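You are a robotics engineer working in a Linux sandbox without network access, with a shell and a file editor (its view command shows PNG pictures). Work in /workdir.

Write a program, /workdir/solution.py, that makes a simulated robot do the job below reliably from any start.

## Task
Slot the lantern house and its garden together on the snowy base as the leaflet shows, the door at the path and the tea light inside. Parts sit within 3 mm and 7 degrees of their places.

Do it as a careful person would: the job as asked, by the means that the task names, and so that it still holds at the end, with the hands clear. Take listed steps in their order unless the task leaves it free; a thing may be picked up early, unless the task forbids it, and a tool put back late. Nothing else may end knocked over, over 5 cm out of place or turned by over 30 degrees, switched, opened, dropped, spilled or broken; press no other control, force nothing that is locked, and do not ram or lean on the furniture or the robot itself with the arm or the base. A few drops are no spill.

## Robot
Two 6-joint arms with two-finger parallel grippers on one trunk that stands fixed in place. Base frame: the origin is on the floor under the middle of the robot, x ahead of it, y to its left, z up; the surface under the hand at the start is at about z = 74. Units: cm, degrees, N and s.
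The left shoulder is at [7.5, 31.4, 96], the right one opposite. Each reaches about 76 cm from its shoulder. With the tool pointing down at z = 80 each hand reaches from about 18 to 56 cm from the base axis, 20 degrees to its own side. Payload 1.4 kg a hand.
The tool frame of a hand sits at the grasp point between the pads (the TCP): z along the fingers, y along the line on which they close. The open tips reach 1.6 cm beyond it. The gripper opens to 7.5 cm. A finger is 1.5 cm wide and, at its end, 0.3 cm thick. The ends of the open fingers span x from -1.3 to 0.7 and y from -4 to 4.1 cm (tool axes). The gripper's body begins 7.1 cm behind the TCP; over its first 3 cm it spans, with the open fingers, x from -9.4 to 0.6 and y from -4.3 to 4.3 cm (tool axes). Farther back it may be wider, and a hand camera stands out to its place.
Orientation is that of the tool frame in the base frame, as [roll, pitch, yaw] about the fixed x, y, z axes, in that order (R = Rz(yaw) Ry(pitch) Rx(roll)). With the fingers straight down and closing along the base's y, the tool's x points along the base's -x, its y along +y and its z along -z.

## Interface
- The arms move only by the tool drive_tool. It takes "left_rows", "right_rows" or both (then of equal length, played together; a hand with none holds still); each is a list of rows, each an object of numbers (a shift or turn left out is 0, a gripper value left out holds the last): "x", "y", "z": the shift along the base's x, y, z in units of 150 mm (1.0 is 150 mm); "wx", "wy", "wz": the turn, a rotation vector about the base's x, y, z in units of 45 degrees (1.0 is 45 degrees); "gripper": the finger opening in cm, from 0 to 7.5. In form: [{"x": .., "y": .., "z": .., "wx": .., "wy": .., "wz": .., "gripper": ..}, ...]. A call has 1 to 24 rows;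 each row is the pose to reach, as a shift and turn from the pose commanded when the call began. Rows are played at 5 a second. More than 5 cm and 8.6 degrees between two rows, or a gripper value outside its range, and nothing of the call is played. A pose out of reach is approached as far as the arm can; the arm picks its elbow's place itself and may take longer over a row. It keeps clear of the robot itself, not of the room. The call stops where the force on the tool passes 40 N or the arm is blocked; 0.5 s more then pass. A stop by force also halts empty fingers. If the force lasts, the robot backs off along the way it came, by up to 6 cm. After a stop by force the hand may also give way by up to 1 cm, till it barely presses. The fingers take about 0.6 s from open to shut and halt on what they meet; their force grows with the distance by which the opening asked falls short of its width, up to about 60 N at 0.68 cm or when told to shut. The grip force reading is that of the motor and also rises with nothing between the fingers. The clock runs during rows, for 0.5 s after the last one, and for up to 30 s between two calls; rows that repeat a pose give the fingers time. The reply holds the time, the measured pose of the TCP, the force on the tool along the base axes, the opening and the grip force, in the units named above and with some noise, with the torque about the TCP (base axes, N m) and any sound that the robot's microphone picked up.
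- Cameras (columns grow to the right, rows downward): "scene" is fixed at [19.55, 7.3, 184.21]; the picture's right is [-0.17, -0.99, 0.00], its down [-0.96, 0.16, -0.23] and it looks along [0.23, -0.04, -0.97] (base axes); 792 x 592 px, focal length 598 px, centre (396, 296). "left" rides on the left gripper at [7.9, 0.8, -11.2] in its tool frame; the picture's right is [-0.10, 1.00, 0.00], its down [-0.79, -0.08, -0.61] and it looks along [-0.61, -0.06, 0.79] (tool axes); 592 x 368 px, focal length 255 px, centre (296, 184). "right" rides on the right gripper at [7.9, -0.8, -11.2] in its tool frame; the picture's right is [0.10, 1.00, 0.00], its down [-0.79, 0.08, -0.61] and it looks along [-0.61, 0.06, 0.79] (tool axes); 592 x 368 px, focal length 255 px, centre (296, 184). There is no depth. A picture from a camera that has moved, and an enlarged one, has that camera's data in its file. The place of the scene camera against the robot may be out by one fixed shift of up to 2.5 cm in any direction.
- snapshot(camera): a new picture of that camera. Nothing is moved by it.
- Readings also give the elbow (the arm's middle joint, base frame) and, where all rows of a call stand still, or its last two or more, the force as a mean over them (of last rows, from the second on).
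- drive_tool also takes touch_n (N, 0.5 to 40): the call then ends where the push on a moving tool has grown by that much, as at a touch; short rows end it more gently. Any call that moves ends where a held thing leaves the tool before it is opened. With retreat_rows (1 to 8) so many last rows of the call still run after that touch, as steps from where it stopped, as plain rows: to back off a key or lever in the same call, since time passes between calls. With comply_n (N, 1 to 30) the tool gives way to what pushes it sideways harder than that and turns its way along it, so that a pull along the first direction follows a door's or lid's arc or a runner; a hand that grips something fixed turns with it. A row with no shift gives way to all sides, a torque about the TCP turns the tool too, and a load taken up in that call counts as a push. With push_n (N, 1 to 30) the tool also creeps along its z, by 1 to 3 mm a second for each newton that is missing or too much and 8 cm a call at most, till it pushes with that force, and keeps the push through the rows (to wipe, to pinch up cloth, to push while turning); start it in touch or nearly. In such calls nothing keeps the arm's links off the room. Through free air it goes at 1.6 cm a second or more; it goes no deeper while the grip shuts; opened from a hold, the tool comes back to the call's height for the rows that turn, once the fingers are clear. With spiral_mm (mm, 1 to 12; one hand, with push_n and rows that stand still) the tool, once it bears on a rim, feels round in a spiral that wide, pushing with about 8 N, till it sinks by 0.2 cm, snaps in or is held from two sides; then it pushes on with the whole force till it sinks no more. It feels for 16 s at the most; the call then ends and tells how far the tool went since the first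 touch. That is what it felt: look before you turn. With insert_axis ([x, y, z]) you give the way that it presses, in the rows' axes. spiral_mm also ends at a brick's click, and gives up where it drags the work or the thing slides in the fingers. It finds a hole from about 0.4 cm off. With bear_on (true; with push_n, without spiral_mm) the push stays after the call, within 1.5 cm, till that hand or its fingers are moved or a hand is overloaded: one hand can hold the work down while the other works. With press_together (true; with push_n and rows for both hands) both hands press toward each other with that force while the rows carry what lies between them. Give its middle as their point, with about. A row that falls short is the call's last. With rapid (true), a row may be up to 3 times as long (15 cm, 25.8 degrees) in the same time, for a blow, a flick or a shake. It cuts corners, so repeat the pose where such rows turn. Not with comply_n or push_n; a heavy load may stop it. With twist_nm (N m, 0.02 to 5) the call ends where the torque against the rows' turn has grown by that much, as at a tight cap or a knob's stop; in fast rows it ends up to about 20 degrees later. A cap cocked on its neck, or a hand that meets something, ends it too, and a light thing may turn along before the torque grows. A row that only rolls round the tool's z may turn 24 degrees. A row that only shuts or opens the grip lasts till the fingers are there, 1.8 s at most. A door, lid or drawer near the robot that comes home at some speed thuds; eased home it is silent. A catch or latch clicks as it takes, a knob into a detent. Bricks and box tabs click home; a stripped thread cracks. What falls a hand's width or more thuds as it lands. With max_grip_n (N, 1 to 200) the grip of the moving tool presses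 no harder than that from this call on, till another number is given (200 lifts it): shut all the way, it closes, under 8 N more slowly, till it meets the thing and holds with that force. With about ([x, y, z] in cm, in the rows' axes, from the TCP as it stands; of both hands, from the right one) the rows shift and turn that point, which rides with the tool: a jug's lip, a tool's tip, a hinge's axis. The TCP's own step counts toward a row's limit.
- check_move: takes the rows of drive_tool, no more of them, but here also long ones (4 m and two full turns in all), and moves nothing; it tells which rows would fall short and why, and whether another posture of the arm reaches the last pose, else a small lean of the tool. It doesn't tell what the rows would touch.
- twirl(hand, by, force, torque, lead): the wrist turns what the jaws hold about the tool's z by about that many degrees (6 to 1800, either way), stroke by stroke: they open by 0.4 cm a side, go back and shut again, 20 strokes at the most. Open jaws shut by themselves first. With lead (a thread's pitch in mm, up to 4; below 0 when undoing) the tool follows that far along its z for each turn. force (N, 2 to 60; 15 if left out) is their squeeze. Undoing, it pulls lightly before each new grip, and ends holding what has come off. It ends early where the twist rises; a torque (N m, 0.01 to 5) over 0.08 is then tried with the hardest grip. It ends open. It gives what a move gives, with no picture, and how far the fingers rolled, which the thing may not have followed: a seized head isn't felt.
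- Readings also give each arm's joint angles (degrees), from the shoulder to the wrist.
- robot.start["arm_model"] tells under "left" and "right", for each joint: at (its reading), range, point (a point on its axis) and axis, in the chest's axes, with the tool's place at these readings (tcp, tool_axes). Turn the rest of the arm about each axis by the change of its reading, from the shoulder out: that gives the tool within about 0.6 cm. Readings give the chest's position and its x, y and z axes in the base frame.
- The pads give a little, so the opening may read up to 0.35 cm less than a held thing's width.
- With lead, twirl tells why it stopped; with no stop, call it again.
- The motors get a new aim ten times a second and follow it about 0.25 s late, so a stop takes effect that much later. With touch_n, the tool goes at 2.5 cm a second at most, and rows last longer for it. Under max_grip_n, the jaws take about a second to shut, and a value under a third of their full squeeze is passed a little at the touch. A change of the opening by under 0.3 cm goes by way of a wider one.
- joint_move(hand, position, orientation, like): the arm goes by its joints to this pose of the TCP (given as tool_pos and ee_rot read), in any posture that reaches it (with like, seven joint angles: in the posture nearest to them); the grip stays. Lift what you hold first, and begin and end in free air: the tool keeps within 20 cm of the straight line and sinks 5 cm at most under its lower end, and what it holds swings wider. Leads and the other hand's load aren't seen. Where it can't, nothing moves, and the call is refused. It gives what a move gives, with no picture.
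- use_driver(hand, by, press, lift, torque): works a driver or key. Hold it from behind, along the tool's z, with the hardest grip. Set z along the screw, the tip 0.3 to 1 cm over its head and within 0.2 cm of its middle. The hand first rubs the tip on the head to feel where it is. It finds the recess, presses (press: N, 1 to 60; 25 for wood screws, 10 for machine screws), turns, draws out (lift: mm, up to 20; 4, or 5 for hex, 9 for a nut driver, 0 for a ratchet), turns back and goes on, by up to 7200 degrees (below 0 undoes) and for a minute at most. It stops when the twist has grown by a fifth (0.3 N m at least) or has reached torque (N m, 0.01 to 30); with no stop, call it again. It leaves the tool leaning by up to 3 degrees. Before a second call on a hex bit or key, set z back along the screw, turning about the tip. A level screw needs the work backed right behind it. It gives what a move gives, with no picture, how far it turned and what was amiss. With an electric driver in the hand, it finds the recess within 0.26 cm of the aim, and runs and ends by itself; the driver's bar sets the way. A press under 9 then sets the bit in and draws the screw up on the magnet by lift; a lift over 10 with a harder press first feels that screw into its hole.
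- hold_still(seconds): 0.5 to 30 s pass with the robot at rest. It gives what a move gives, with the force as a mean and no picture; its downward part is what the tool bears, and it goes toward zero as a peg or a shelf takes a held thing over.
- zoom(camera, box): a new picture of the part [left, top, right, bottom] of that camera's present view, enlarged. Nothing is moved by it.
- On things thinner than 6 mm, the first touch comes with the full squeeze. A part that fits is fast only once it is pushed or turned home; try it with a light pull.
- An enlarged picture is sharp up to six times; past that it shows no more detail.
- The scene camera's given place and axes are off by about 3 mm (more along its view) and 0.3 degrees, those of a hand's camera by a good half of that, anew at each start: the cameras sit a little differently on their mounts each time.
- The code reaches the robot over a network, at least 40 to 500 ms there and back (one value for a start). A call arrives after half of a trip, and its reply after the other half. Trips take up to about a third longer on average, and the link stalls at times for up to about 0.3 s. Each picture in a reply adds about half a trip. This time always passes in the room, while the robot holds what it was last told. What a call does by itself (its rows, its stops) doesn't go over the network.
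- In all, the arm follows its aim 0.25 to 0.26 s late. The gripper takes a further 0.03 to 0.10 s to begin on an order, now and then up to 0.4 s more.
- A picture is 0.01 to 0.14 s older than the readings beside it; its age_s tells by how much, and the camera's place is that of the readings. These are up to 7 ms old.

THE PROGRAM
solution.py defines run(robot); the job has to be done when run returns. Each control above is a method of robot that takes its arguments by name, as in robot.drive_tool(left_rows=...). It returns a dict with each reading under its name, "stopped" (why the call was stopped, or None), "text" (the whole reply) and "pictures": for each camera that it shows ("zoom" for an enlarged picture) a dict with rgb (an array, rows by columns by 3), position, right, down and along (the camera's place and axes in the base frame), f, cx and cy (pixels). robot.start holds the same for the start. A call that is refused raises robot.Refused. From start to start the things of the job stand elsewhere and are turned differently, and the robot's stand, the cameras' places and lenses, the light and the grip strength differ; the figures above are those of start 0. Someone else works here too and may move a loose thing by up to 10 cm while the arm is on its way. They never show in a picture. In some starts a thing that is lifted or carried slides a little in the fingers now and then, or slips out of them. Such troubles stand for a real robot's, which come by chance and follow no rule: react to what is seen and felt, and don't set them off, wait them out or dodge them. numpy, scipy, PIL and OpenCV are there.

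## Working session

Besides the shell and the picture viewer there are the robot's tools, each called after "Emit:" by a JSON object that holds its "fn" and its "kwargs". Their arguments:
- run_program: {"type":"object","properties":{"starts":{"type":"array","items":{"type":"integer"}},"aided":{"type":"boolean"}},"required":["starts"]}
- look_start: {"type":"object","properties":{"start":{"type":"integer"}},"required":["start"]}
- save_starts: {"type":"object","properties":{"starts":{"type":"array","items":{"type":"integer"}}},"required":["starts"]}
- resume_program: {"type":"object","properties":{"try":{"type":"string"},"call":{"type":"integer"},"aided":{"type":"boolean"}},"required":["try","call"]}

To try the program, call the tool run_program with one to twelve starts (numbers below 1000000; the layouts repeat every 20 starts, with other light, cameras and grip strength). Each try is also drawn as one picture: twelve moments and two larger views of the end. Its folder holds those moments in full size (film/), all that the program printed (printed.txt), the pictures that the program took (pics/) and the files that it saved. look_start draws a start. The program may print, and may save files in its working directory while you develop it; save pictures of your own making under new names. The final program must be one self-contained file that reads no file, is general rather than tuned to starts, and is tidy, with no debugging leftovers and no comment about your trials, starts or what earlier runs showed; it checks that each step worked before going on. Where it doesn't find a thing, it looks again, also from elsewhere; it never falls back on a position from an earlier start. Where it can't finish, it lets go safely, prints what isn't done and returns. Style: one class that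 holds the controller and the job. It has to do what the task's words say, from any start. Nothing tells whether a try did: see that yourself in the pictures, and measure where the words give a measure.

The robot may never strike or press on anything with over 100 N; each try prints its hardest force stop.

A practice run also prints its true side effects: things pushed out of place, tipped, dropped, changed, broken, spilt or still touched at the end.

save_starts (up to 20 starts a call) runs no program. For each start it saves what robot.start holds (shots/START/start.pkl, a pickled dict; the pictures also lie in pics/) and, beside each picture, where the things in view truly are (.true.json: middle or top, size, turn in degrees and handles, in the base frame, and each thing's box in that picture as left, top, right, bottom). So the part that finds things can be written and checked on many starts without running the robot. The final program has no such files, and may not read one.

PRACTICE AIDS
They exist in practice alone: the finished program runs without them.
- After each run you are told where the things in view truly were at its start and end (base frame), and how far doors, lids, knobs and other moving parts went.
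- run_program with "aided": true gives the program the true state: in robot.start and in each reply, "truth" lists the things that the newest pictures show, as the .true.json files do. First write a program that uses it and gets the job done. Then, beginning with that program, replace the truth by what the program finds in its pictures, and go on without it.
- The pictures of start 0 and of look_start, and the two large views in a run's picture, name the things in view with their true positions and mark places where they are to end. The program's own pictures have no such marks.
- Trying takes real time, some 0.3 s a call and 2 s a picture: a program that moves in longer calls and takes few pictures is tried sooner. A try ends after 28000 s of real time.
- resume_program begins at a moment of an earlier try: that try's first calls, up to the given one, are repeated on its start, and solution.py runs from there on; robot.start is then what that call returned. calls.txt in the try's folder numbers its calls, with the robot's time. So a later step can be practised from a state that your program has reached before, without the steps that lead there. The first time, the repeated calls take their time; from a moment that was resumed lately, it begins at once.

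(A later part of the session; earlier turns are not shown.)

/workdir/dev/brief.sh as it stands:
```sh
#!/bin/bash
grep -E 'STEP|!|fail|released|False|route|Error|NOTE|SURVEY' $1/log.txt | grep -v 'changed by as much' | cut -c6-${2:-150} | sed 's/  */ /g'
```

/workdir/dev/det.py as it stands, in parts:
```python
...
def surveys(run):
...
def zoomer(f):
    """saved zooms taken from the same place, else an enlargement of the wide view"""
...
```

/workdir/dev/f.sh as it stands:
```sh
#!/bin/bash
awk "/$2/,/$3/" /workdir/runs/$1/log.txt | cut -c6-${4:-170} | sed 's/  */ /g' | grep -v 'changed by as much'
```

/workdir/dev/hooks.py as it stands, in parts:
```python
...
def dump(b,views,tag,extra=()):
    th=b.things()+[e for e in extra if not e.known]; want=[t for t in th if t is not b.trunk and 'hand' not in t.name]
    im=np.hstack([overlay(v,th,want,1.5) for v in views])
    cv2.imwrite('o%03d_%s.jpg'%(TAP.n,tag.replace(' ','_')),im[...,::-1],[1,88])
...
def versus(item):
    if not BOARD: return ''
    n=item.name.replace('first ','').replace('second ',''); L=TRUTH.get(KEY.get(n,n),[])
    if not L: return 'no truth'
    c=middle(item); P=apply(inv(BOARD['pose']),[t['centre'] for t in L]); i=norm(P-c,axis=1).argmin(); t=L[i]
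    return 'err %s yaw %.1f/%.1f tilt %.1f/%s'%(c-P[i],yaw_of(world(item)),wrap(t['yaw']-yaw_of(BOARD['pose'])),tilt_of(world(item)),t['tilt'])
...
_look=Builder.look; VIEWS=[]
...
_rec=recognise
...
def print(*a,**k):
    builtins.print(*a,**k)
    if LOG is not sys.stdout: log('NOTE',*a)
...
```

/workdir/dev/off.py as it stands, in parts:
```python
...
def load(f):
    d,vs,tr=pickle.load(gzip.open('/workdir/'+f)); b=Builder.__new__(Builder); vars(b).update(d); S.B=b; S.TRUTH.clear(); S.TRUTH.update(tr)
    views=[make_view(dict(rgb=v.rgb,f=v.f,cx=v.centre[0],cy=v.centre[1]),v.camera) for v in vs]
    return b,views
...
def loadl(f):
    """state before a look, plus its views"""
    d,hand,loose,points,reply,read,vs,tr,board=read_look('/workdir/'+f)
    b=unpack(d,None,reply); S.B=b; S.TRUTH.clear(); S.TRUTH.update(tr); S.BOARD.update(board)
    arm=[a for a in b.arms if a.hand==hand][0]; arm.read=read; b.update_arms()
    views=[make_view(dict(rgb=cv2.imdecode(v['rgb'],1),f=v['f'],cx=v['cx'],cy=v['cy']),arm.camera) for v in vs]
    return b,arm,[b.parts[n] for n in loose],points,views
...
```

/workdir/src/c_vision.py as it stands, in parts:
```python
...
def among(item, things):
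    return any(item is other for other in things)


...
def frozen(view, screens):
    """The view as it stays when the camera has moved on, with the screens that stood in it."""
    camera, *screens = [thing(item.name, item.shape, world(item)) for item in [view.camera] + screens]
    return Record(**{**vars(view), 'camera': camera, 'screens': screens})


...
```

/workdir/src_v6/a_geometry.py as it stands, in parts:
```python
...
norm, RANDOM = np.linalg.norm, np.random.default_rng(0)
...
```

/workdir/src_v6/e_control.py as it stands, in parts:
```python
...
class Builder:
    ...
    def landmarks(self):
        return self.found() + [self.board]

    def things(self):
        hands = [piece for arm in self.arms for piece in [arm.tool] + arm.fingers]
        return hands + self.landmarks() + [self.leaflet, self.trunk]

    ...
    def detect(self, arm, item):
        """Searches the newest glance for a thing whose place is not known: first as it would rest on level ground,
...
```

```bash
cd /workdir && cat > dev/stat.py <<'E'
"""sureness of true and false candidates over initial surveys"""
import sys; sys.path.insert(0,'/workdir')
from dev.det import *
S.LOG=open('/dev/null','w')
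R=[]
def rec(views,clues,things,item,poses,rise,rock):
    r=S._rec(views,clues,things,item,poses,rise,rock)
    e=np.array(re.findall(r'-?\d+\.\d*',S.versus(item))[:3],float)
    R.append((item.name,norm(e[:2])<1.5,item.share,item.amount,r,len(views),cur)); return r
S.recognise=rec
for run in sys.argv[2:]:
    why,fs=surveys(run)[0]; G=[]
    for f in fs[:5]:
        cur=f[5:]
        for names in (['tea light'],['chimney'],['roof']):
            b,arm,loose,points,views=loadl(f); n=names[0]
            b.parts[n].known=False; b.parts[n].seen=False
            b.picture=lambda a:views[0]; v=S._look(b,arm,[i for i in loose if i.name not in names],None)
            if v is None: continue
            b.glances=[frozen(v,[e for e in b.things() if not among(e,b.landmarks())])]; b.close_up=zoomer(f)
            b.detect(arm,b.parts[n])
pickle.dump(R,open('/tmp/stat_%s.pk'%sys.argv[1],'wb'))
E
cat > dev/stat2.py <<'E'
import pickle,numpy as np
R=[r for p in (0,1) for r in pickle.load(open('/tmp/stat_%d.pk'%p,'rb'))]
for n in ('tea light','chimney','roof'):
    for t in (True,False):
        v=sorted([(round(r[4],2),round(r[2],2)) for r in R if r[0]==n and r[1]==t],reverse=not t)
        print(n,t,len(v),' '.join('%.2f(%.2f)'%x for x in v[:22 if t else 6]))
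E
export OMP_NUM_THREADS=1; (python3 dev/stat.py 0 026_start80 026_start81 026_start74 026_start84 023_start62 023_start63 2>&1 | tail -3 &  python3 dev/stat.py 1 026_start89 026_start77 023_start65 023_start66 023_start68 025_start73 2>&1 | tail -3; wait); python3 dev/stat2.py
```

```text
tea light True 30 0.61(0.59) 0.61(0.66) 0.73(0.72) 0.73(0.80) 0.73(0.81) 0.74(0.64) 0.74(0.79) 0.75(0.77) 0.75(0.82) 0.76(0.80) 0.77(0.74) 0.80(0.69) 0.80(0.82) 0.80(0.85) 0.80(0.86) 0.82(0.80) 0.84(0.85) 0.84(0.91) 0.85(0.72) 0.86(0.75) 0.88(0.76) 0.90(0.90)
tea light False 85 0.80(0.84) 0.53(0.43) 0.47(0.30) 0.44(0.51) 0.43(0.35) 0.43(0.27)
chimney True 36 0.00(1.00) 0.43(0.46) 0.68(0.64) 0.76(0.67) 0.79(0.62) 0.80(0.66) 0.81(0.66) 0.82(0.73) 0.83(0.69) 0.86(0.71) 0.86(0.72) 0.88(0.90) 0.89(0.73) 0.90(0.76) 0.90(0.81) 0.91(0.85) 0.92(0.84) 0.93(0.80) 0.94(0.80) 0.94(0.85) 0.95(0.81) 0.98(0.78)
chimney False 19 0.67(0.75) 0.65(0.74) 0.63(0.69) 0.62(0.70) 0.52(0.65) 0.38(0.52)
roof True 34 0.79(0.68) 0.86(0.75) 0.88(0.68) 0.88(0.76) 0.91(0.77) 0.91(0.84) 0.93(0.73) 0.95(0.75) 0.96(0.86) 0.97(0.81) 0.97(0.87) 0.97(0.88) 1.00(0.87) 1.01(0.86) 1.01(0.87) 1.02(0.90) 1.03(0.90) 1.04(0.87) 1.04(0.87) 1.05(0.93) 1.06(0.87) 1.06(0.88)
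roof False 41 0.23(0.44) 0.20(0.30) 0.19(0.26) 0.18(0.24) 0.14(0.29) 0.12(0.40)
```

```bash
cd /workdir && python3 - <<'E'
import pickle,numpy as np
R=[r for p in (0,1) for r in pickle.load(open('/tmp/stat_%d.pk'%p,'rb'))]
for r in R:
    if not r[1] and r[4]>0.45 or r[1] and r[4]<0.7: print(r)
E
bash dev/brief.sh runs/026_start89 150 | head -70
```

```text
('chimney', np.False_, np.float64(0.7042766339981614), np.float64(66.03531689566276), np.float64(0.6201860718057433), 2, '026_start80/l013.pk')
('chimney', np.False_, np.float64(0.7480070086262786), np.float64(53.6197911368685), np.float64(0.6652513420825569), 2, '026_start80/l013.pk')
('tea light', np.False_, np.float64(0.4317250484370058), np.float64(61.049336201913476), np.float64(0.5347359516235672), 2, '026_start80/l024.pk')
('tea light', np.False_, np.float64(0.8430584420064632), np.float64(113.46527551455665), np.float64(0.7973805124843759), 2, '026_start81/l038.pk')
('tea light', np.False_, np.float64(0.3019818378801797), np.float64(124.07387574760665), np.float64(0.4675196683824775), 2, '023_start62/l013.pk')
('chimney', np.True_, np.float64(0.46308924241282545), np.float64(85.42843766484404), np.float64(0.4348492519343861), 2, '023_start63/l042.pk')
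('chimney', np.False_, np.float64(0.6499302757304505), np.float64(69.4649670845345), np.float64(0.5158560366255683), 2, '026_start77/l013.pk')
('chimney', np.False_, np.float64(0.6894921925590829), np.float64(47.888618996825286), np.float64(0.6321427696101158), 2, '026_start77/l013.pk')
('chimney', np.False_, np.float64(0.7419778176715747), np.float64(70.65674663032473), np.float64(0.6487231139429099), 2, '026_start77/l013.pk')
('chimney', np.True_, np.float64(0.6379890930154396), np.float64(79.76394665182616), np.float64(0.6773314088117597), 2, '023_start66/l022.pk')
('tea light', np.True_, np.float64(0.5922980220951034), np.float64(137.35717251420613), np.float64(0.6121910478899301), 2, '023_start68/l026.pk')
('tea light', np.True_, np.float64(0.6631129665262928), np.float64(107.73066275051616), np.float64(0.606149088316843), 2, '023_start68/l031.pk')
('chimney', np.True_, np.float64(1.0), np.float64(34.00436838775947), np.float64(0.0), 2, '025_start73/l013.pk')
c0 NOTE plan {'door wall': 41, 'second pointed half': 46, 'snowman': 31, 'chimney': 37}
c10 SURVEY 4
c14 released roof [ 21.47 -1.39 -6.47 -0.21 -0.57 -168.1 ] 0.85/273 not seated
c16 released chimney [32.62 10.63 -4.44 -0.38 0.55 53. ] 0.99/112 not seated
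c18 released tea light [ 1.12 26.77 -2.18 -0.06 0.03 7.25] 0.78/105 not seated
c27 STEP chimney board left 2.9 [ 0. 0. 3.35 46.59 -0. 173.87] w 2.6 [ 12. 21. 0. 0. 0. 180.]
c48 ! heard: thud
c50 NOTE the chimney slipped out of the fingers; looking round
c50 SURVEY 2
c58 released chimney [-36.29 15.17 -3.95 -32.41 85.06 33.92] 0.87/121 not seated
c61 STEP base left [ 8.61 1.43 2.2 0. -0. -91.98] [ -6. -0. 2.2 0. 0. -60. ]
c69 look left False [ 0.02 -0.01 -0. 0.03 0.01 0.01] board 0.27/65
c69 NOTE the left camera did not find its bearings; looking round
c69 SURVEY 2
c76 STEP base left [ 8.53 1.37 2.2 0. -0. -92.17] [ -6. 0. 2.2 -0. 0. -60. ]
c86 look left False [ 0.08 -0.02 0.05 -0.04 0.05 -0.05] board 0.22/68
c86 NOTE the left camera did not find its bearings; looking round
c86 SURVEY 2
c93 STEP base left [ 8.53 1.36 2.2 0. -0. -92.19] [ -6. 0. 2.2 0. 0. -60. ]
c103 look left False [-0.12 0.01 0. -0.03 -0.13 -0.04] board 0.25/65
c103 NOTE the left camera did not find its bearings; looking round
c103 SURVEY 2
c110 NOTE GIVEUP there was no headway {'tea light'}
c110 NOTE GIVEUP tea light
c110 SURVEY 4
c122 STEP base left [ 8.52 1.43 2.2 0. -0. -92.1 ] [ -6. -0. 2.2 -0. 0. -60. ]
c132 look left False [ 0.02 0.01 0.01 -0.03 0.02 -0. ] board 0.24/66
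c132 NOTE the left camera did not find its bearings; looking round
c132 SURVEY 2
c139 STEP base left [ 8.5 1.41 2.2 0. -0. -92.06] [ -6. -0. 2.2 0. -0. -60. ]
c149 look left False [ 0.04 0.02 -0. -0.01 -0.1 -0.01] board 0.17/65
c149 NOTE the left camera did not find its bearings; looking round
c149 SURVEY 2
c156 STEP base left [ 8.51 1.35 2.2 0. -0. -92.21] [ -6. 0. 2.2 -0. 0. -60. ]
c166 look left False [-0.03 -0.05 -0.04 0.01 -0.07 0.02] board 0.30/66
c166 NOTE the left camera did not find its bearings; looking round
c166 SURVEY 2
c173 STEP base left [ 8.51 1.38 2.2 0. -0. -92.22] [ -6. -0. 2.2 0. -0. -60. ]
c183 look left False [ 0.04 -0. 0.06 0.03 0.05 -0. ] board 0.29/65
c183 NOTE the left camera did not find its bearings; looking round
c183 SURVEY 2
c190 NOTE GIVEUP there was no headway {'first gable', 'second gable', 'roof', 'door wall', 'chimney'}
c190 NOTE GIVEUP door wall
c190 SURVEY 4
c202 STEP base left [ 8.48 1.4 2.2 0. -0. -92.09] [ -6. -2. 2.2 -0. 0. -75. ]
c212 look left False [ 0.02 -0.01 0. 0. -0.02 -0.04] board 0.27/70
c212 NOTE the left camera did not find its bearings; looking round
c212 SURVEY 2
c219 STEP base left [ 8.51 1.39 2.2 0. -0. -92.13] [ -6. -2. 2.2 0. -0. -75. ]
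c226 NOTE the base is not where it was; looking round
c226 SURVEY 2
c234 STEP base left [ 8.58 1.43 2.2 -0. -0. 88. ] [ -8. -2. 2.2 -0. 0. 135. ]
c259 STEP base left [ -8.28 -1.86 2.2 0. -0. 133.83] [ -8. -0. 2.2 0. -0. 135. ]
c285 STEP window wall base left 0.8 [ 0. 0. 4.6 0. -10. 0. ] w 0.3
c334 released window wall [ 0.05 0. -0. 0.13 0.05 -0.11] 0.75/413 SITS
c334 STEP first tabbed half base left 1.4 [ 0. 0. 5.7 0. -20. 0. ] w 0.3
c384 released first tabbed half [-0.01 0. -0.09 0.12 0.02 0.02] 0.76/160 SITS
c384 STEP second tabbed half base left 1.0 [ 0. 0. 5.7 15.69 -0. 179.32] w 0.3
c439 released second tabbed half [-0.06 -0. -0.01 -0.01 -0.26 -0.6 ] 0.67/179 SITS
c439 STEP first pointed half base right 3.5 [ 0. 0. 7.12 0. -30. 0. ] w 0.3
c505 released first pointed half [ 0.07 -0. 0.01 -0.14 0.07 0.18] 0.93/155 SITS
c505 STEP second pointed half base right 3.9 [ 0. 0. 7.12 0. -30. 0. ] w 0.3
c538 NOTE the second pointed half slipped out of the fingers; looking round
c538 SURVEY 2
c548 released second pointed half [-0.02 0. 0.04 0.32 0.49 -0.61] 0.91/114 SITS
c550 STEP snowman base left 5.4 [ 0. 0. 5.45 15.69 -15.69 89. ] w 1.2
c575 NOTE the fingers missed the snowman; looking round
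c575 SURVEY 2
c583 STEP snowman base left 8.8 [ 0. 0. 5.45 15.69 -15.69 89. ] w 1.2
c601 NOTE the fingers missed the snowman; looking round
```

```bash
cd /workdir && export OMP_NUM_THREADS=1; bash dev/f.sh 026_start89 "c61 STEP" "c69 NOTE" 150; cat dev/v.py; python3 dev/v.py runs/026_start89/l069.pk runs/026_start89/l226.pk 2>&1 | tail -8
```

```text
c61 STEP base left [ 8.61 1.43 2.2 0. -0. -91.98] [ -6. -0. 2.2 0. 0. -60. ]
c66 look left True [ 0.3 -0.24 0.07 0.58 0.3 0.27] board 0.52/123
c66 base 0.33/413 [ 0.03 0.09 -0. 0. -0. -0.28] err [-0.01 -0.13 0.05] yaw -92.3/87.5 tilt 0.0/0
c69 look left False [ 0.02 -0.01 -0. 0.03 0.01 0.01] board 0.27/65
c69 base 0.35/333 [ 0. 0. -0. 0. 0. 0.] err [-0.01 -0.13 0.05] yaw -92.3/87.5 tilt 0.0/0
c69 NOTE the left camera did not find its bearings; looking round
import sys; sys.path.insert(0,'/workdir')
from dev.off import *
ims=[]
for f in sys.argv[1:]:
    b,arm,loose,points,views=loadl(f)
    it=iter(views); b.picture=lambda a:next(it); b.close_up=lambda *a:next(it)
    import time; t=time.time()
    S._look(b,arm,loose,points); print(f,[(i.name,round(i.share,2),to_vector(i.pose)) for i in loose],time.time()-t)
    th=b.things(); want=[t for t in th if t is not b.trunk and 'hand' not in t.name]
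    ims.append(np.hstack([overlay(views[0],th,want,1.3)[:478,:769],cv2.resize(overlay(views[-1],th,want,1.3),(769,478))]))
cv2.imwrite('/tmp/m.png',np.vstack(ims)[...,::-1])
runs/026_start89/l069.pk [('base', np.float64(0.36), array([  8.7 ,   1.39,   2.2 ,   0.  ,  -0.  , -92.27]))] 2.7752411365509033
runs/026_start89/l226.pk [('base', np.float64(0.29), array([  8.41,   1.54,   2.2 ,   0.  ,  -0.  , -92.33]))] 3.8732032775878906
```

View /tmp/m.png

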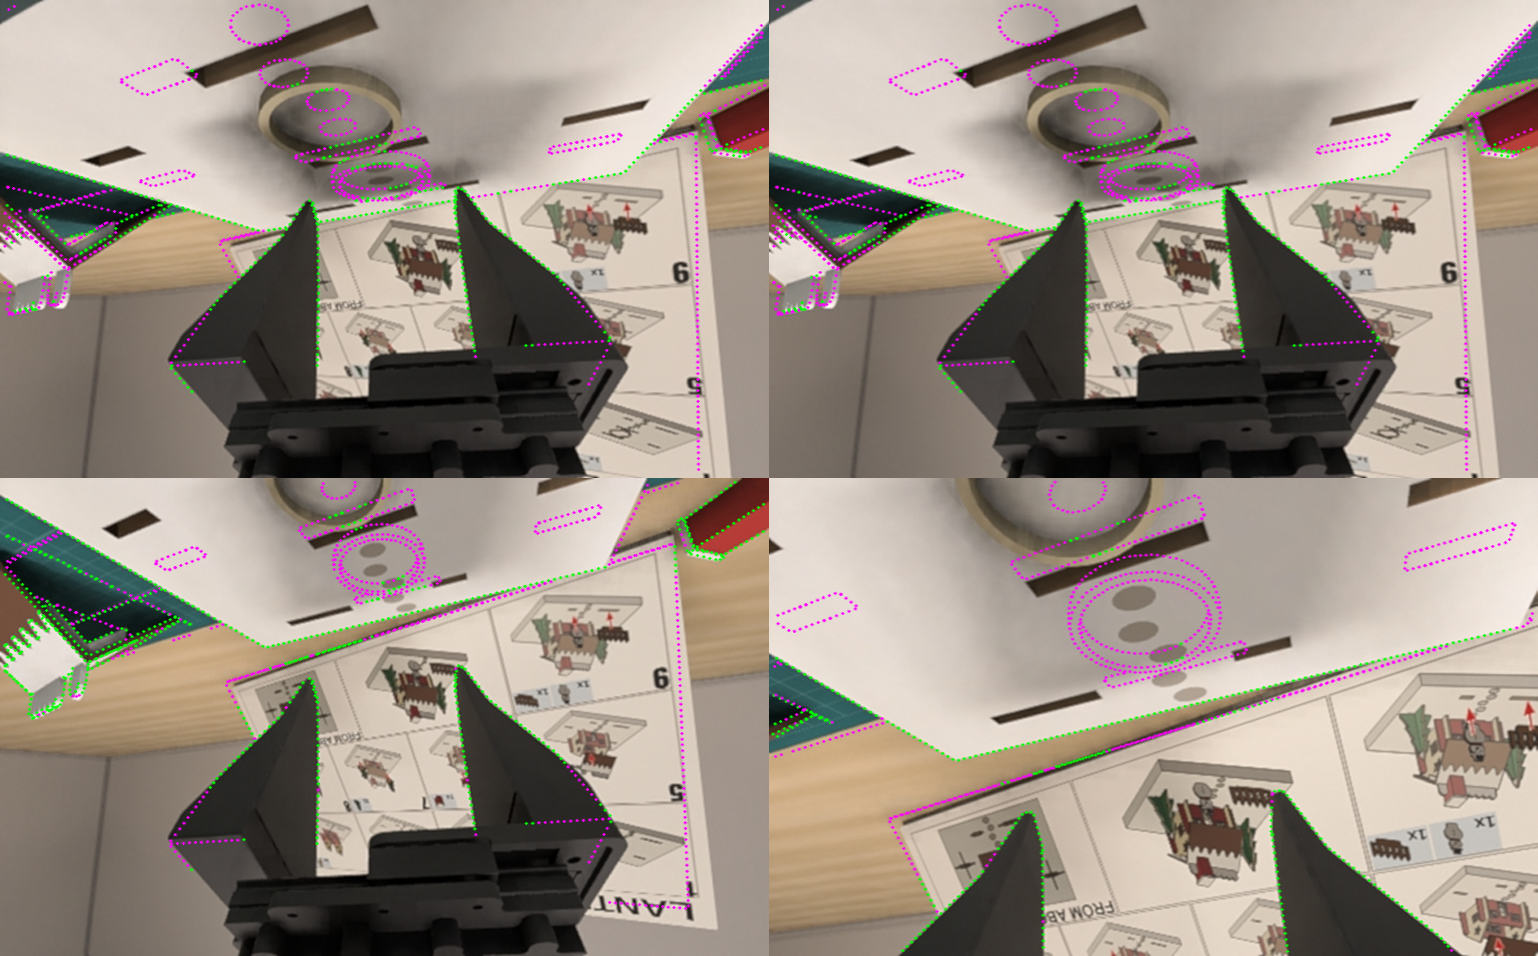

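```bash
cd /workdir && export OMP_NUM_THREADS=1; bash dev/f.sh 026_start89 "c550 STEP" "c575 NOTE" 150; bash dev/brief.sh runs/026_start89 150 | grep -A30 "c583 STEP" | grep STEP; bash dev/brief.sh runs/026_start77 150 | tail -62
```

```text
c550 STEP snowman base left 5.4 [ 0. 0. 5.45 15.69 -15.69 89. ] w 1.2
c554 look left True [ 0.04 -0.09 0.14 0.49 0.36 0.16] board 0.82/1188
c554 snowman 0.62/258 [-0. -0. 0. -2.12 -0.15 -0.12] err [ 0.26 -0.07 -0. ] yaw -90.1/-89.5 tilt 2.1/0
c558 look left True [ 0.02 -0.11 0.06 0.02 0.25 0.1 ] board 0.85/1341
c558 snowman 0.61/239 [ 0.01 -0. 0. -0.51 0.06 0.06] err [ 0.29 -0.08 -0. ] yaw -90.1/-89.5 tilt 2.6/0
c558 hover [ 0.65 -0.04 -0.06 -0.42 1.08 0.59]
c561 look left True [-0.08 0.04 -0.07 0.12 -0.02 -0.03] board 0.84/1244
c561 snowman 0.62/245 [-0. -0. 0. 0.06 -0.03 -0. ] err [ 0.29 -0.08 -0. ] yaw -90.1/-89.5 tilt 2.6/0
c561 hover [-0.17 -0.01 -0.4 -0.1 -0.24 0.33]
c564 look left True [ 0.03 -0.02 0.13 0.08 0.3 0.03] board 0.85/1283
c564 snowman 0.63/246 [ 0. -0. 0. -0.2 0.01 -0.02] err [ 0.3 -0.08 -0. ] yaw -90.1/-89.5 tilt 2.8/0
c564 hover [ 0.01 0.05 0.23 0.02 -0.06 -0.16]
c567 look left True [-0.08 0.04 -0.1 -0.03 -0.02 0.03] board 0.85/1294
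c567 snowman 0.62/248 [-0. -0. 0. 0.05 0.03 0.06] err [ 0.3 -0.08 -0. ] yaw -90.0/-89.5 tilt 2.7/0
c567 hover [ 0.04 0.08 0.04 0.04 0.03 -0.12]
c570 feel left 0.05 F [-0.3, 0.2, 0.4]
c572 look left True [-0.04 0.04 0.01 -0.03 -0.04 -0.16] board 0.98/1145
c572 snowman 0.62/203 [ 0.01 -0. -0. 0.16 0.03 -0.08] err [ 0.29 -0.09 -0. ] yaw -90.1/-89.5 tilt 2.6/0
c573 closed gap 1.75
c575 NOTE the fingers missed the snowman; looking round
c583 STEP snowman base left 8.8 [ 0. 0. 5.45 15.69 -15.69 89. ] w 1.2
c608 STEP snowman base left 11.5 [ 0. 0. 5.45 15.69 -15.69 89. ] w 1.2
c633 STEP snowman base left 14.5 [ 0. 0. 5.45 15.69 -15.69 89. ] w 1.2
c658 STEP snowman base left 17.4 [ 0. 0. 5.45 15.69 -15.69 89. ] w 1.2
c689 STEP fence base left 4.8 [ 0. 0. 2.2 23.51 -23.51 87.75] w 6.7
c489 released second gable [ 0.1 0. -0.02 0.13 0.02 0.11] 0.88/184 SITS
c489 STEP roof board right 4.0 [ -0.3 0. 5.4 46.59 -0. 173.87] w 0.3 [ -6. -39. -0.9 0. 0. 90. ]
c536 STEP roof base right 1.8 [ -0.3 0. 5.4 0. -30. 0. ] w 0.3
c587 released roof [-0.01 -0.04 0. 0.01 0.01 -0.52] 0.83/421 SITS
c587 STEP chimney roof left 13.5 [ -0.5 0. 3.35 78.91 -0. 161.78] w 2.6
c609 NOTE the fingers missed the chimney; looking round
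c609 SURVEY 2
c621 STEP chimney roof left 16.5 [ -0.5 0. 3.35 78.91 -0. 161.78] w 2.6
c680 released roof [ 0.05 -0.03 0. 0. 0.21 -0.27] 0.94/456 SITS
c680 released chimney [ 0.05 0. 0. -0.03 -1.56 0.07] 0.91/129 SITS
c680 STEP first tabbed half base left 0.8 [ 0. 0. 5.7 0. -0. 180. ] w 0.3
c731 released first tabbed half [ 0.03 -0. -0. 0.09 0.02 0.2 ] 0.65/165 SITS
c731 STEP second tabbed half base left 0.7 [ 0. 0. 5.7 0. -0. 0. ] w 0.3
c884 NOTE the second tabbed half did not go in; looking round
c884 SURVEY 2
c891 STEP second tabbed half base left 0.4 [-0. 0. 5.66 0. 0.17 -0. ] w 0.3
c1019 NOTE the second tabbed half did not go in; looking round
c1019 SURVEY 2
c1022 ! left hand out of reach, approached as far as the arm can: row 12 (row 12: joint 4 at its end (1 is at the shoulder); short by 1.8 cm a
c1027 STEP second tabbed half base left 0.4 [-0. 0. 5.66 0. 0.17 -0. ] w 0.3
c1154 NOTE the second tabbed half did not go in; looking round
c1154 SURVEY 2
c1161 STEP second tabbed half base left 0.4 [-0. -0. 5.66 -0. 0.17 -0. ] w 0.3
c1167 ! left hand out of reach, approached as far as the arm can: row 7 (row 7: joint 4 at its end (1 is at the shoulder); short by 0.8 cm and
c1313 NOTE the second tabbed half did not go in; looking round
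c1313 SURVEY 2
c1320 STEP second tabbed half base left 0.4 [-0. -0. 5.66 -0. 0.17 -0. ] w 0.3
c1481 NOTE the second tabbed half did not go in; looking round
c1481 NOTE GIVEUP there was no headway {'second tabbed half', 'second pointed half'}
c1481 NOTE GIVEUP second tabbed half
c1490 SURVEY 4
c1501 released second tabbed half [24.03 -0.2 -0.82 80.07 66.73 50.52] 0.71/215 not seated
c1510 STEP first pointed half base right 2.9 [ 1.26 0. 5. 0. -10. 0. ] w 0.3
c1555 NOTE the first pointed half slipped out of the fingers; looking round
c1555 SURVEY 2
c1576 released first pointed half [-0.01 -0. 0.07 -0.32 -0.21 -0.02] 0.80/213 SITS
c1576 STEP snowman base left 3.2 [ 0. 0. 4.3 0. -0. 180. ] w 0.3
c1578 ! left hand out of reach, approached as far as the arm can: row 19 (row 19: joint 4 at its end (1 is at the shoulder); short by 1.1 cm a
c1585 NOTE the snowman is not where it was; looking round
c1585 SURVEY 2
c1591 released snowman [ 18.59 -2.54 -1.23 -0.08 2.87 -165.76] 0.69/176 not seated
c1593 STEP snowman base left 15.1 [ -0.63 0. 1.52 0. -30. 0. ] w 0.3
c1598 NOTE the snowman is not where it was; looking round
c1598 SURVEY 2
c1603 released snowman [ 18.57 -2.49 -1.23 0.03 2.86 -165.58] 0.68/172 not seated
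c1605 STEP snowman base left 14.5 [ -0.63 0. 1.52 0. -30. 0. ] w 0.3
c1609 NOTE the snowman is not where it was; looking round
c1609 SURVEY 2
c1614 released snowman [ 18.57 -2.46 -1.23 0.07 2.93 -165.4 ] 0.66/174 not seated
c1616 STEP snowman base left 14.6 [ -0.63 0. 1.52 0. -30. 0. ] w 0.3
c1620 NOTE the snowman is not where it was; looking round
c1620 SURVEY 2
c1625 released snowman [ 18.82 -2.43 -1.23 -1.11 3.09 -165.59] 0.71/173 not seated
c1627 STEP snowman base left 16.3 [ -0.63 0. 1.52 0. -30. 0. ] w 0.3
c1631 NOTE the snowman is not where it was; looking round
c1631 NOTE GIVEUP there was no headway {'snowman'}
c1631 NOTE GIVEUP snowman
c1631 SURVEY 4
c1643 STEP fence base left 1.4 [ 0. 0. 2.2 31.26 -0. 177.27] w 0.3
c1711 released fence [-0.04 -0. 0.04 0.39 -0.08 -0.03] 0.38/185 SITS
c1711 SURVEY 4
c1729 NOTE undone []
```

```bash
cd /workdir && export OMP_NUM_THREADS=1; bash dev/f.sh 026_start77 "c731 STEP" "c884 NOTE" 130 | grep -v "hover" | head -90
```

```text
c731 STEP second tabbed half base left 0.7 [ 0. 0. 5.7 0. -0. 0. ] w 0.3
c738 look left True [-0.11 -0.07 0.1 -0.01 -0.26 -0.1 ] board 0.95/1239
c738 second tabbed half 0.54/306 [0. 0. 0. 0. 0. 0.] err [-0.1 -0.02 0. ] yaw -90.0/-90.4 tilt 0.0/0
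c742 look left True [-0.14 -0.05 0. -0.07 -0.14 -0.03] board 0.95/1393
c742 second tabbed half 0.59/299 [0. 0. 0. 0. 0. 0.] err [-0.1 -0.02 0. ] yaw -90.0/-90.4 tilt 0.0/0
c745 look left True [-0.04 -0.02 -0.02 -0.13 -0.04 -0.01] board 0.95/1406
c745 second tabbed half 0.58/300 [0. 0. 0. 0. 0. 0.] err [-0.1 -0.02 0. ] yaw -90.0/-90.4 tilt 0.0/0
c746 feel left 0.09 F [0.3, 0.9, 0.5]
c748 look left True [-0.12 -0.02 -0.02 -0.11 0.12 0.05] board 0.95/1526
c748 second tabbed half 0.55/279 [0. 0. 0. 0. 0. 0.] err [-0.1 -0.02 0. ] yaw -90.0/-90.4 tilt 0.0/0
c749 closed gap 0.27
c750 feel left 0.12 F [2.5, 0.2, -1.0]
c756 look left True [-0.11 -0.16 0.03 0.08 -0.04 -0.16] board 0.98/1147
c756 base 0.99/142 [-0.03 0.06 0. -0. -0. 0.32] err [-0.02 -0.03 0.05] yaw 75.6/75.6 tilt 0.0/0
c756 second tabbed half 0.59/189 [ 0.12 -0.17 -0.03 -0.08 -0.04 0.16] err [0.01 0.06 0.57] yaw 75.3/75.6 tilt 0.1/1
c761 look left True [-0.08 -0.06 -0.03 0. 0.1 0.04] board 0.96/849
c761 base 1.00/162 [ 0.01 0.01 0. -0. -0. -0.07] err [-0.03 -0.01 0.05] yaw 75.6/75.6 tilt 0.0/0
c763 look right True [ 0.11 0.04 -0.09 0.05 0.12 0.17] board 0.95/743
c763 second tabbed half 0.51/71 [-0.01 0.01 -0. -0.04 -0.04 0.03] err [0.03 0.05 0.62] yaw 75.6/75.6 tilt 0.0/1
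c766 look left True [-0.06 -0.04 0.02 -0.03 0.03 0.01] board 0.96/852
c766 base 1.00/155 [-0. 0. 0. 0. -0. 0.01] err [-0.03 -0.01 0.05] yaw 75.6/75.6 tilt 0.0/0
c768 look right True [ 0.01 0.01 -0.02 0. -0.02 -0.02] board 0.95/733
c768 second tabbed half 0.47/70 [-0.01 0.01 -0. -0.03 -0.03 0.01] err [-0.01 0.03 0.59] yaw 75.6/75.6 tilt 0.1/1
c771 feel left 0.21 F [-0.6, 2.1, 9.2]
c775 look left True [-0.15 -0.07 0.06 -0.02 0.21 -0.15] board 0.95/837
c775 base 1.00/152 [ 0. -0.01 0. 0. -0. 0. ] err [-0.02 -0.01 0.05] yaw 75.6/75.6 tilt 0.0/0
c777 look right True [-0.02 0.01 0.02 -0.1 0.02 -0.07] board 0.94/742
c777 second tabbed half 0.51/66 [-0.02 0.01 0. -0.05 -0.08 0.04] err [0.02 0.11 0.53] yaw 75.7/75.6 tilt 0.6/1
c780 look left True [-0.03 -0.02 -0.09 0.05 0.06 0.15] board 0.95/845
c780 base 1.00/154 [ 0. 0.01 0. -0. -0. -0.03] err [-0.02 -0.01 0.05] yaw 75.5/75.6 tilt 0.0/0
c782 look right True [-0.01 0.01 -0. -0.03 0.02 -0.01] board 0.95/744
c782 second tabbed half 0.49/67 [-0. 0.01 -0.01 -0.03 -0.04 0.03] err [-0.01 0.05 0.59] yaw 75.5/75.6 tilt 0.1/1
c785 look left True [ 0.06 -0.02 -0.04 -0.03 0.15 0.06] board 0.96/844
c785 base 1.00/154 [ 0. -0. 0. 0. -0. 0.01] err [-0.02 -0.01 0.05] yaw 75.6/75.6 tilt 0.0/0
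c787 look right True [-0.01 0. 0.01 -0.03 0.01 -0.01] board 0.95/726
c787 second tabbed half 0.49/73 [ 0.01 0.01 -0. -0.03 -0. 0.04] err [0.02 0.06 0.55] yaw 75.5/75.6 tilt 0.2/1
c789 feel left 0.50 F [-0.7, 0.1, 0.5]
c793 look left True [-0.15 -0.05 0.08 -0.02 0.09 -0.07] board 0.95/853
c793 base 1.00/158 [-0. 0. 0. -0. -0. 0.01] err [-0.02 -0.01 0.05] yaw 75.6/75.6 tilt 0.0/0
c795 look right True [-0.01 0. 0.01 -0.04 0.01 -0.01] board 0.95/739
c795 second tabbed half 0.50/63 [-0.02 0.01 0. -0.05 -0.07 0.03] err [-0.01 0.12 0.55] yaw 75.5/75.6 tilt 0.2/1
c798 look left True [ 0.04 -0.05 -0.04 -0. 0.1 0.1 ] board 0.95/860
c798 base 1.00/163 [ 0. -0. 0. -0. -0. -0.02] err [-0.02 -0. 0.05] yaw 75.5/75.6 tilt 0.0/0
c800 look right True [-0.01 0. 0. -0.03 0.02 -0. ] board 0.95/735
c800 second tabbed half 0.51/68 [ 0.01 0. -0. -0.02 -0.02 0.03] err [-0.02 0.07 0.58] yaw 75.9/75.6 tilt 0.3/1
c803 look left True [-0.08 -0. -0.05 -0.02 0.11 -0.01] board 0.95/851
c803 base 1.00/156 [-0. -0. 0. 0. -0. 0.02] err [-0.02 -0.01 0.05] yaw 75.6/75.6 tilt 0.0/0
c805 look right True [-0.01 0. -0.01 -0.02 0.01 -0.02] board 0.95/734
c805 second tabbed half 0.49/62 [-0.02 -0. -0.01 -0.01 -0.04 0. ] err [-0.01 0.03 0.55] yaw 75.5/75.6 tilt 0.1/1
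c808 look left True [0. 0.02 0.02 0.03 0.06 0.01] board 0.95/870
c808 base 0.99/161 [-0. 0.01 0. -0. -0. -0.03] err [-0.02 -0.01 0.05] yaw 75.5/75.6 tilt 0.0/0
c810 look right True [-0.01 0. -0.01 -0.03 0.01 -0. ] board 0.95/720
c810 second tabbed half 0.46/64 [-0.01 0.01 0.01 -0.02 -0.04 0.03] err [0.03 0.09 0.62] yaw 75.5/75.6 tilt 0.2/1
c813 look left True [-0.01 -0.04 0.03 -0.03 0.06 -0.06] board 0.95/848
c813 base 1.00/160 [ 0. 0. 0. -0. -0. 0.01] err [-0.02 -0. 0.05] yaw 75.5/75.6 tilt 0.0/0
c815 look right True [-0.02 0.01 0.01 -0.03 0.02 -0.01] board 0.95/719
c815 second tabbed half 0.53/69 [-0.01 0.01 -0. -0.04 -0.03 0.03] err [-0.05 0.07 0.6 ] yaw 75.5/75.6 tilt 0.2/1
c818 feel left 0.36 F [-2.4, 0.3, -0.1]
c822 look left True [-0.12 -0.04 0.05 -0.04 0.06 0.12] board 0.95/854
c822 base 1.00/160 [-0. -0. 0. -0. -0. 0.02] err [-0.02 -0.01 0.05] yaw 75.6/75.6 tilt 0.0/0
c824 look right True [-0.02 0.02 0.01 -0.02 0.01 -0.01] board 0.95/733
c824 second tabbed half 0.55/70 [-0.01 0.01 0. -0.04 -0.04 0.04] err [0.02 0.05 0.56] yaw 75.4/75.6 tilt 0.3/1
c827 look left True [ 0.06 -0.03 -0.06 -0.04 0.14 0.05] board 0.96/893
c827 base 1.00/157 [-0. 0. 0. -0. -0. -0.02] err [-0.02 -0.01 0.05] yaw 75.5/75.6 tilt 0.0/0
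c829 look right True [-0.02 0.01 0. -0.04 0.01 -0.01] board 0.95/738
c829 second tabbed half 0.57/84 [ 0. 0.01 -0.01 -0.03 -0.02 0.03] err [0.03 0.09 0.61] yaw 75.8/75.6 tilt 0.2/1
c832 look left True [-0.11 -0.03 0. 0.01 0.01 -0.05] board 0.95/853
c832 base 0.99/158 [-0. -0. 0. -0. -0. 0.02] err [-0.02 -0.01 0.05] yaw 75.6/75.6 tilt 0.0/0
c834 look right True [-0.02 0. 0. -0.04 0.01 -0.02] board 0.95/728
c834 second tabbed half 0.55/75 [-0.02 0. -0.01 -0.03 -0.05 -0.01] err [-0.02 0.04 0.57] yaw 75.5/75.6 tilt 0.2/1
c837 feel left 0.25 F [-0.9, 1.0, 5.6]
c841 look left True [-0.1 -0.07 0.03 -0.01 0.07 -0.04] board 0.95/863
c841 base 1.00/157 [-0. -0. 0. 0. -0. 0.02] err [-0.02 -0.01 0.05] yaw 75.6/75.6 tilt 0.0/0
c843 look right True [-0.02 0.01 0.02 -0.03 0.01 -0.02] board 0.95/734
c843 second tabbed half 0.48/66 [-0.01 0.01 0.01 -0.05 -0.05 0.04] err [-0. 0.04 0.52] yaw 75.6/75.6 tilt 0.5/1
c846 look left True [ 0.11 -0. -0.04 -0.05 0.17 0.21] board 0.95/864
c846 base 1.00/155 [ 0. 0. 0. -0. -0. -0.04] err [-0.02 -0.01 0.05] yaw 75.5/75.6 tilt 0.0/0
c848 look right True [-0.02 0.02 0.01 -0.04 0.01 -0.02] board 0.95/736
c848 second tabbed half 0.51/68 [ 0.01 -0. -0.02 -0.03 -0. 0.04] err [-0.01 0.08 0.57] yaw 75.5/75.6 tilt 0.4/1
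c851 look left True [ 0.02 -0.02 0.03 -0.02 0.08 0.04] board 0.95/870
c851 base 1.00/158 [-0. -0.01 0. 0. -0. 0.04] err [-0.02 -0.01 0.05] yaw 75.6/75.6 tilt 0.0/0
c853 look right True [-0.02 -0. 0. -0.06 0.01 -0.02] board 0.95/732
c853 second tabbed half 0.54/63 [ 0.01 0.01 0. -0.02 -0.01 0.02] err [0.03 0.07 0.57] yaw 75.5/75.6 tilt 0.2/1
c856 look left True [-0.14 -0.03 -0.07 0.01 0.03 -0.11] board 0.95/873
c856 base 1.00/153 [-0. 0.01 0. -0. -0. -0.04] err [-0.03 -0.01 0.05] yaw 75.5/75.6 tilt 0.0/0
c858 look right True [-0.01 0.02 -0. -0.03 0. -0.02] board 0.95/737
c858 second tabbed half 0.51/74 [-0.03 0.01 0. -0.03 -0.05 -0.01] err [-0.03 0.09 0.58] yaw 75.5/75.6 tilt 0.2/1
c861 look left True [ 0.02 -0.01 0.02 -0.02 0.07 -0.01] board 0.95/839
c861 base 1.00/156 [ 0. -0.01 0. 0. -0. 0.01] err [-0.02 -0.01 0.05] yaw 75.6/75.6 tilt 0.0/0
c863 look right True [-0.01 0.01 -0.01 -0.03 0. -0.02] board 0.95/733
```

```bash
cd /workdir && export OMP_NUM_THREADS=1; python3 dev/v.py runs/026_start77/l756.pk runs/026_start77/l768.pk runs/026_start77/l1585.pk 2>&1 | tail -8
```

```text
runs/026_start77/l756.pk [('base', np.float64(0.99), array([-8.09, -1.73,  2.2 ,  0.  , -0.  , 75.64])), ('second tabbed half', np.float64(0.64), array([ -0.02,  -0.  ,   7.26,  -0.  , 179.83,   0.  ]))] 0.7865278720855713
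runs/026_start77/l768.pk [('second tabbed half', np.float64(0.49), array([ -0.02,   0.  ,   7.26,   0.  , 179.83,  -0.  ]))] 0.8019919395446777
runs/026_start77/l1585.pk [('snowman', np.float64(0.27), array([  5.  ,  16.99,   0.  ,  -0.63,   0.51, -89.96]))] 1.0483067035675049
```

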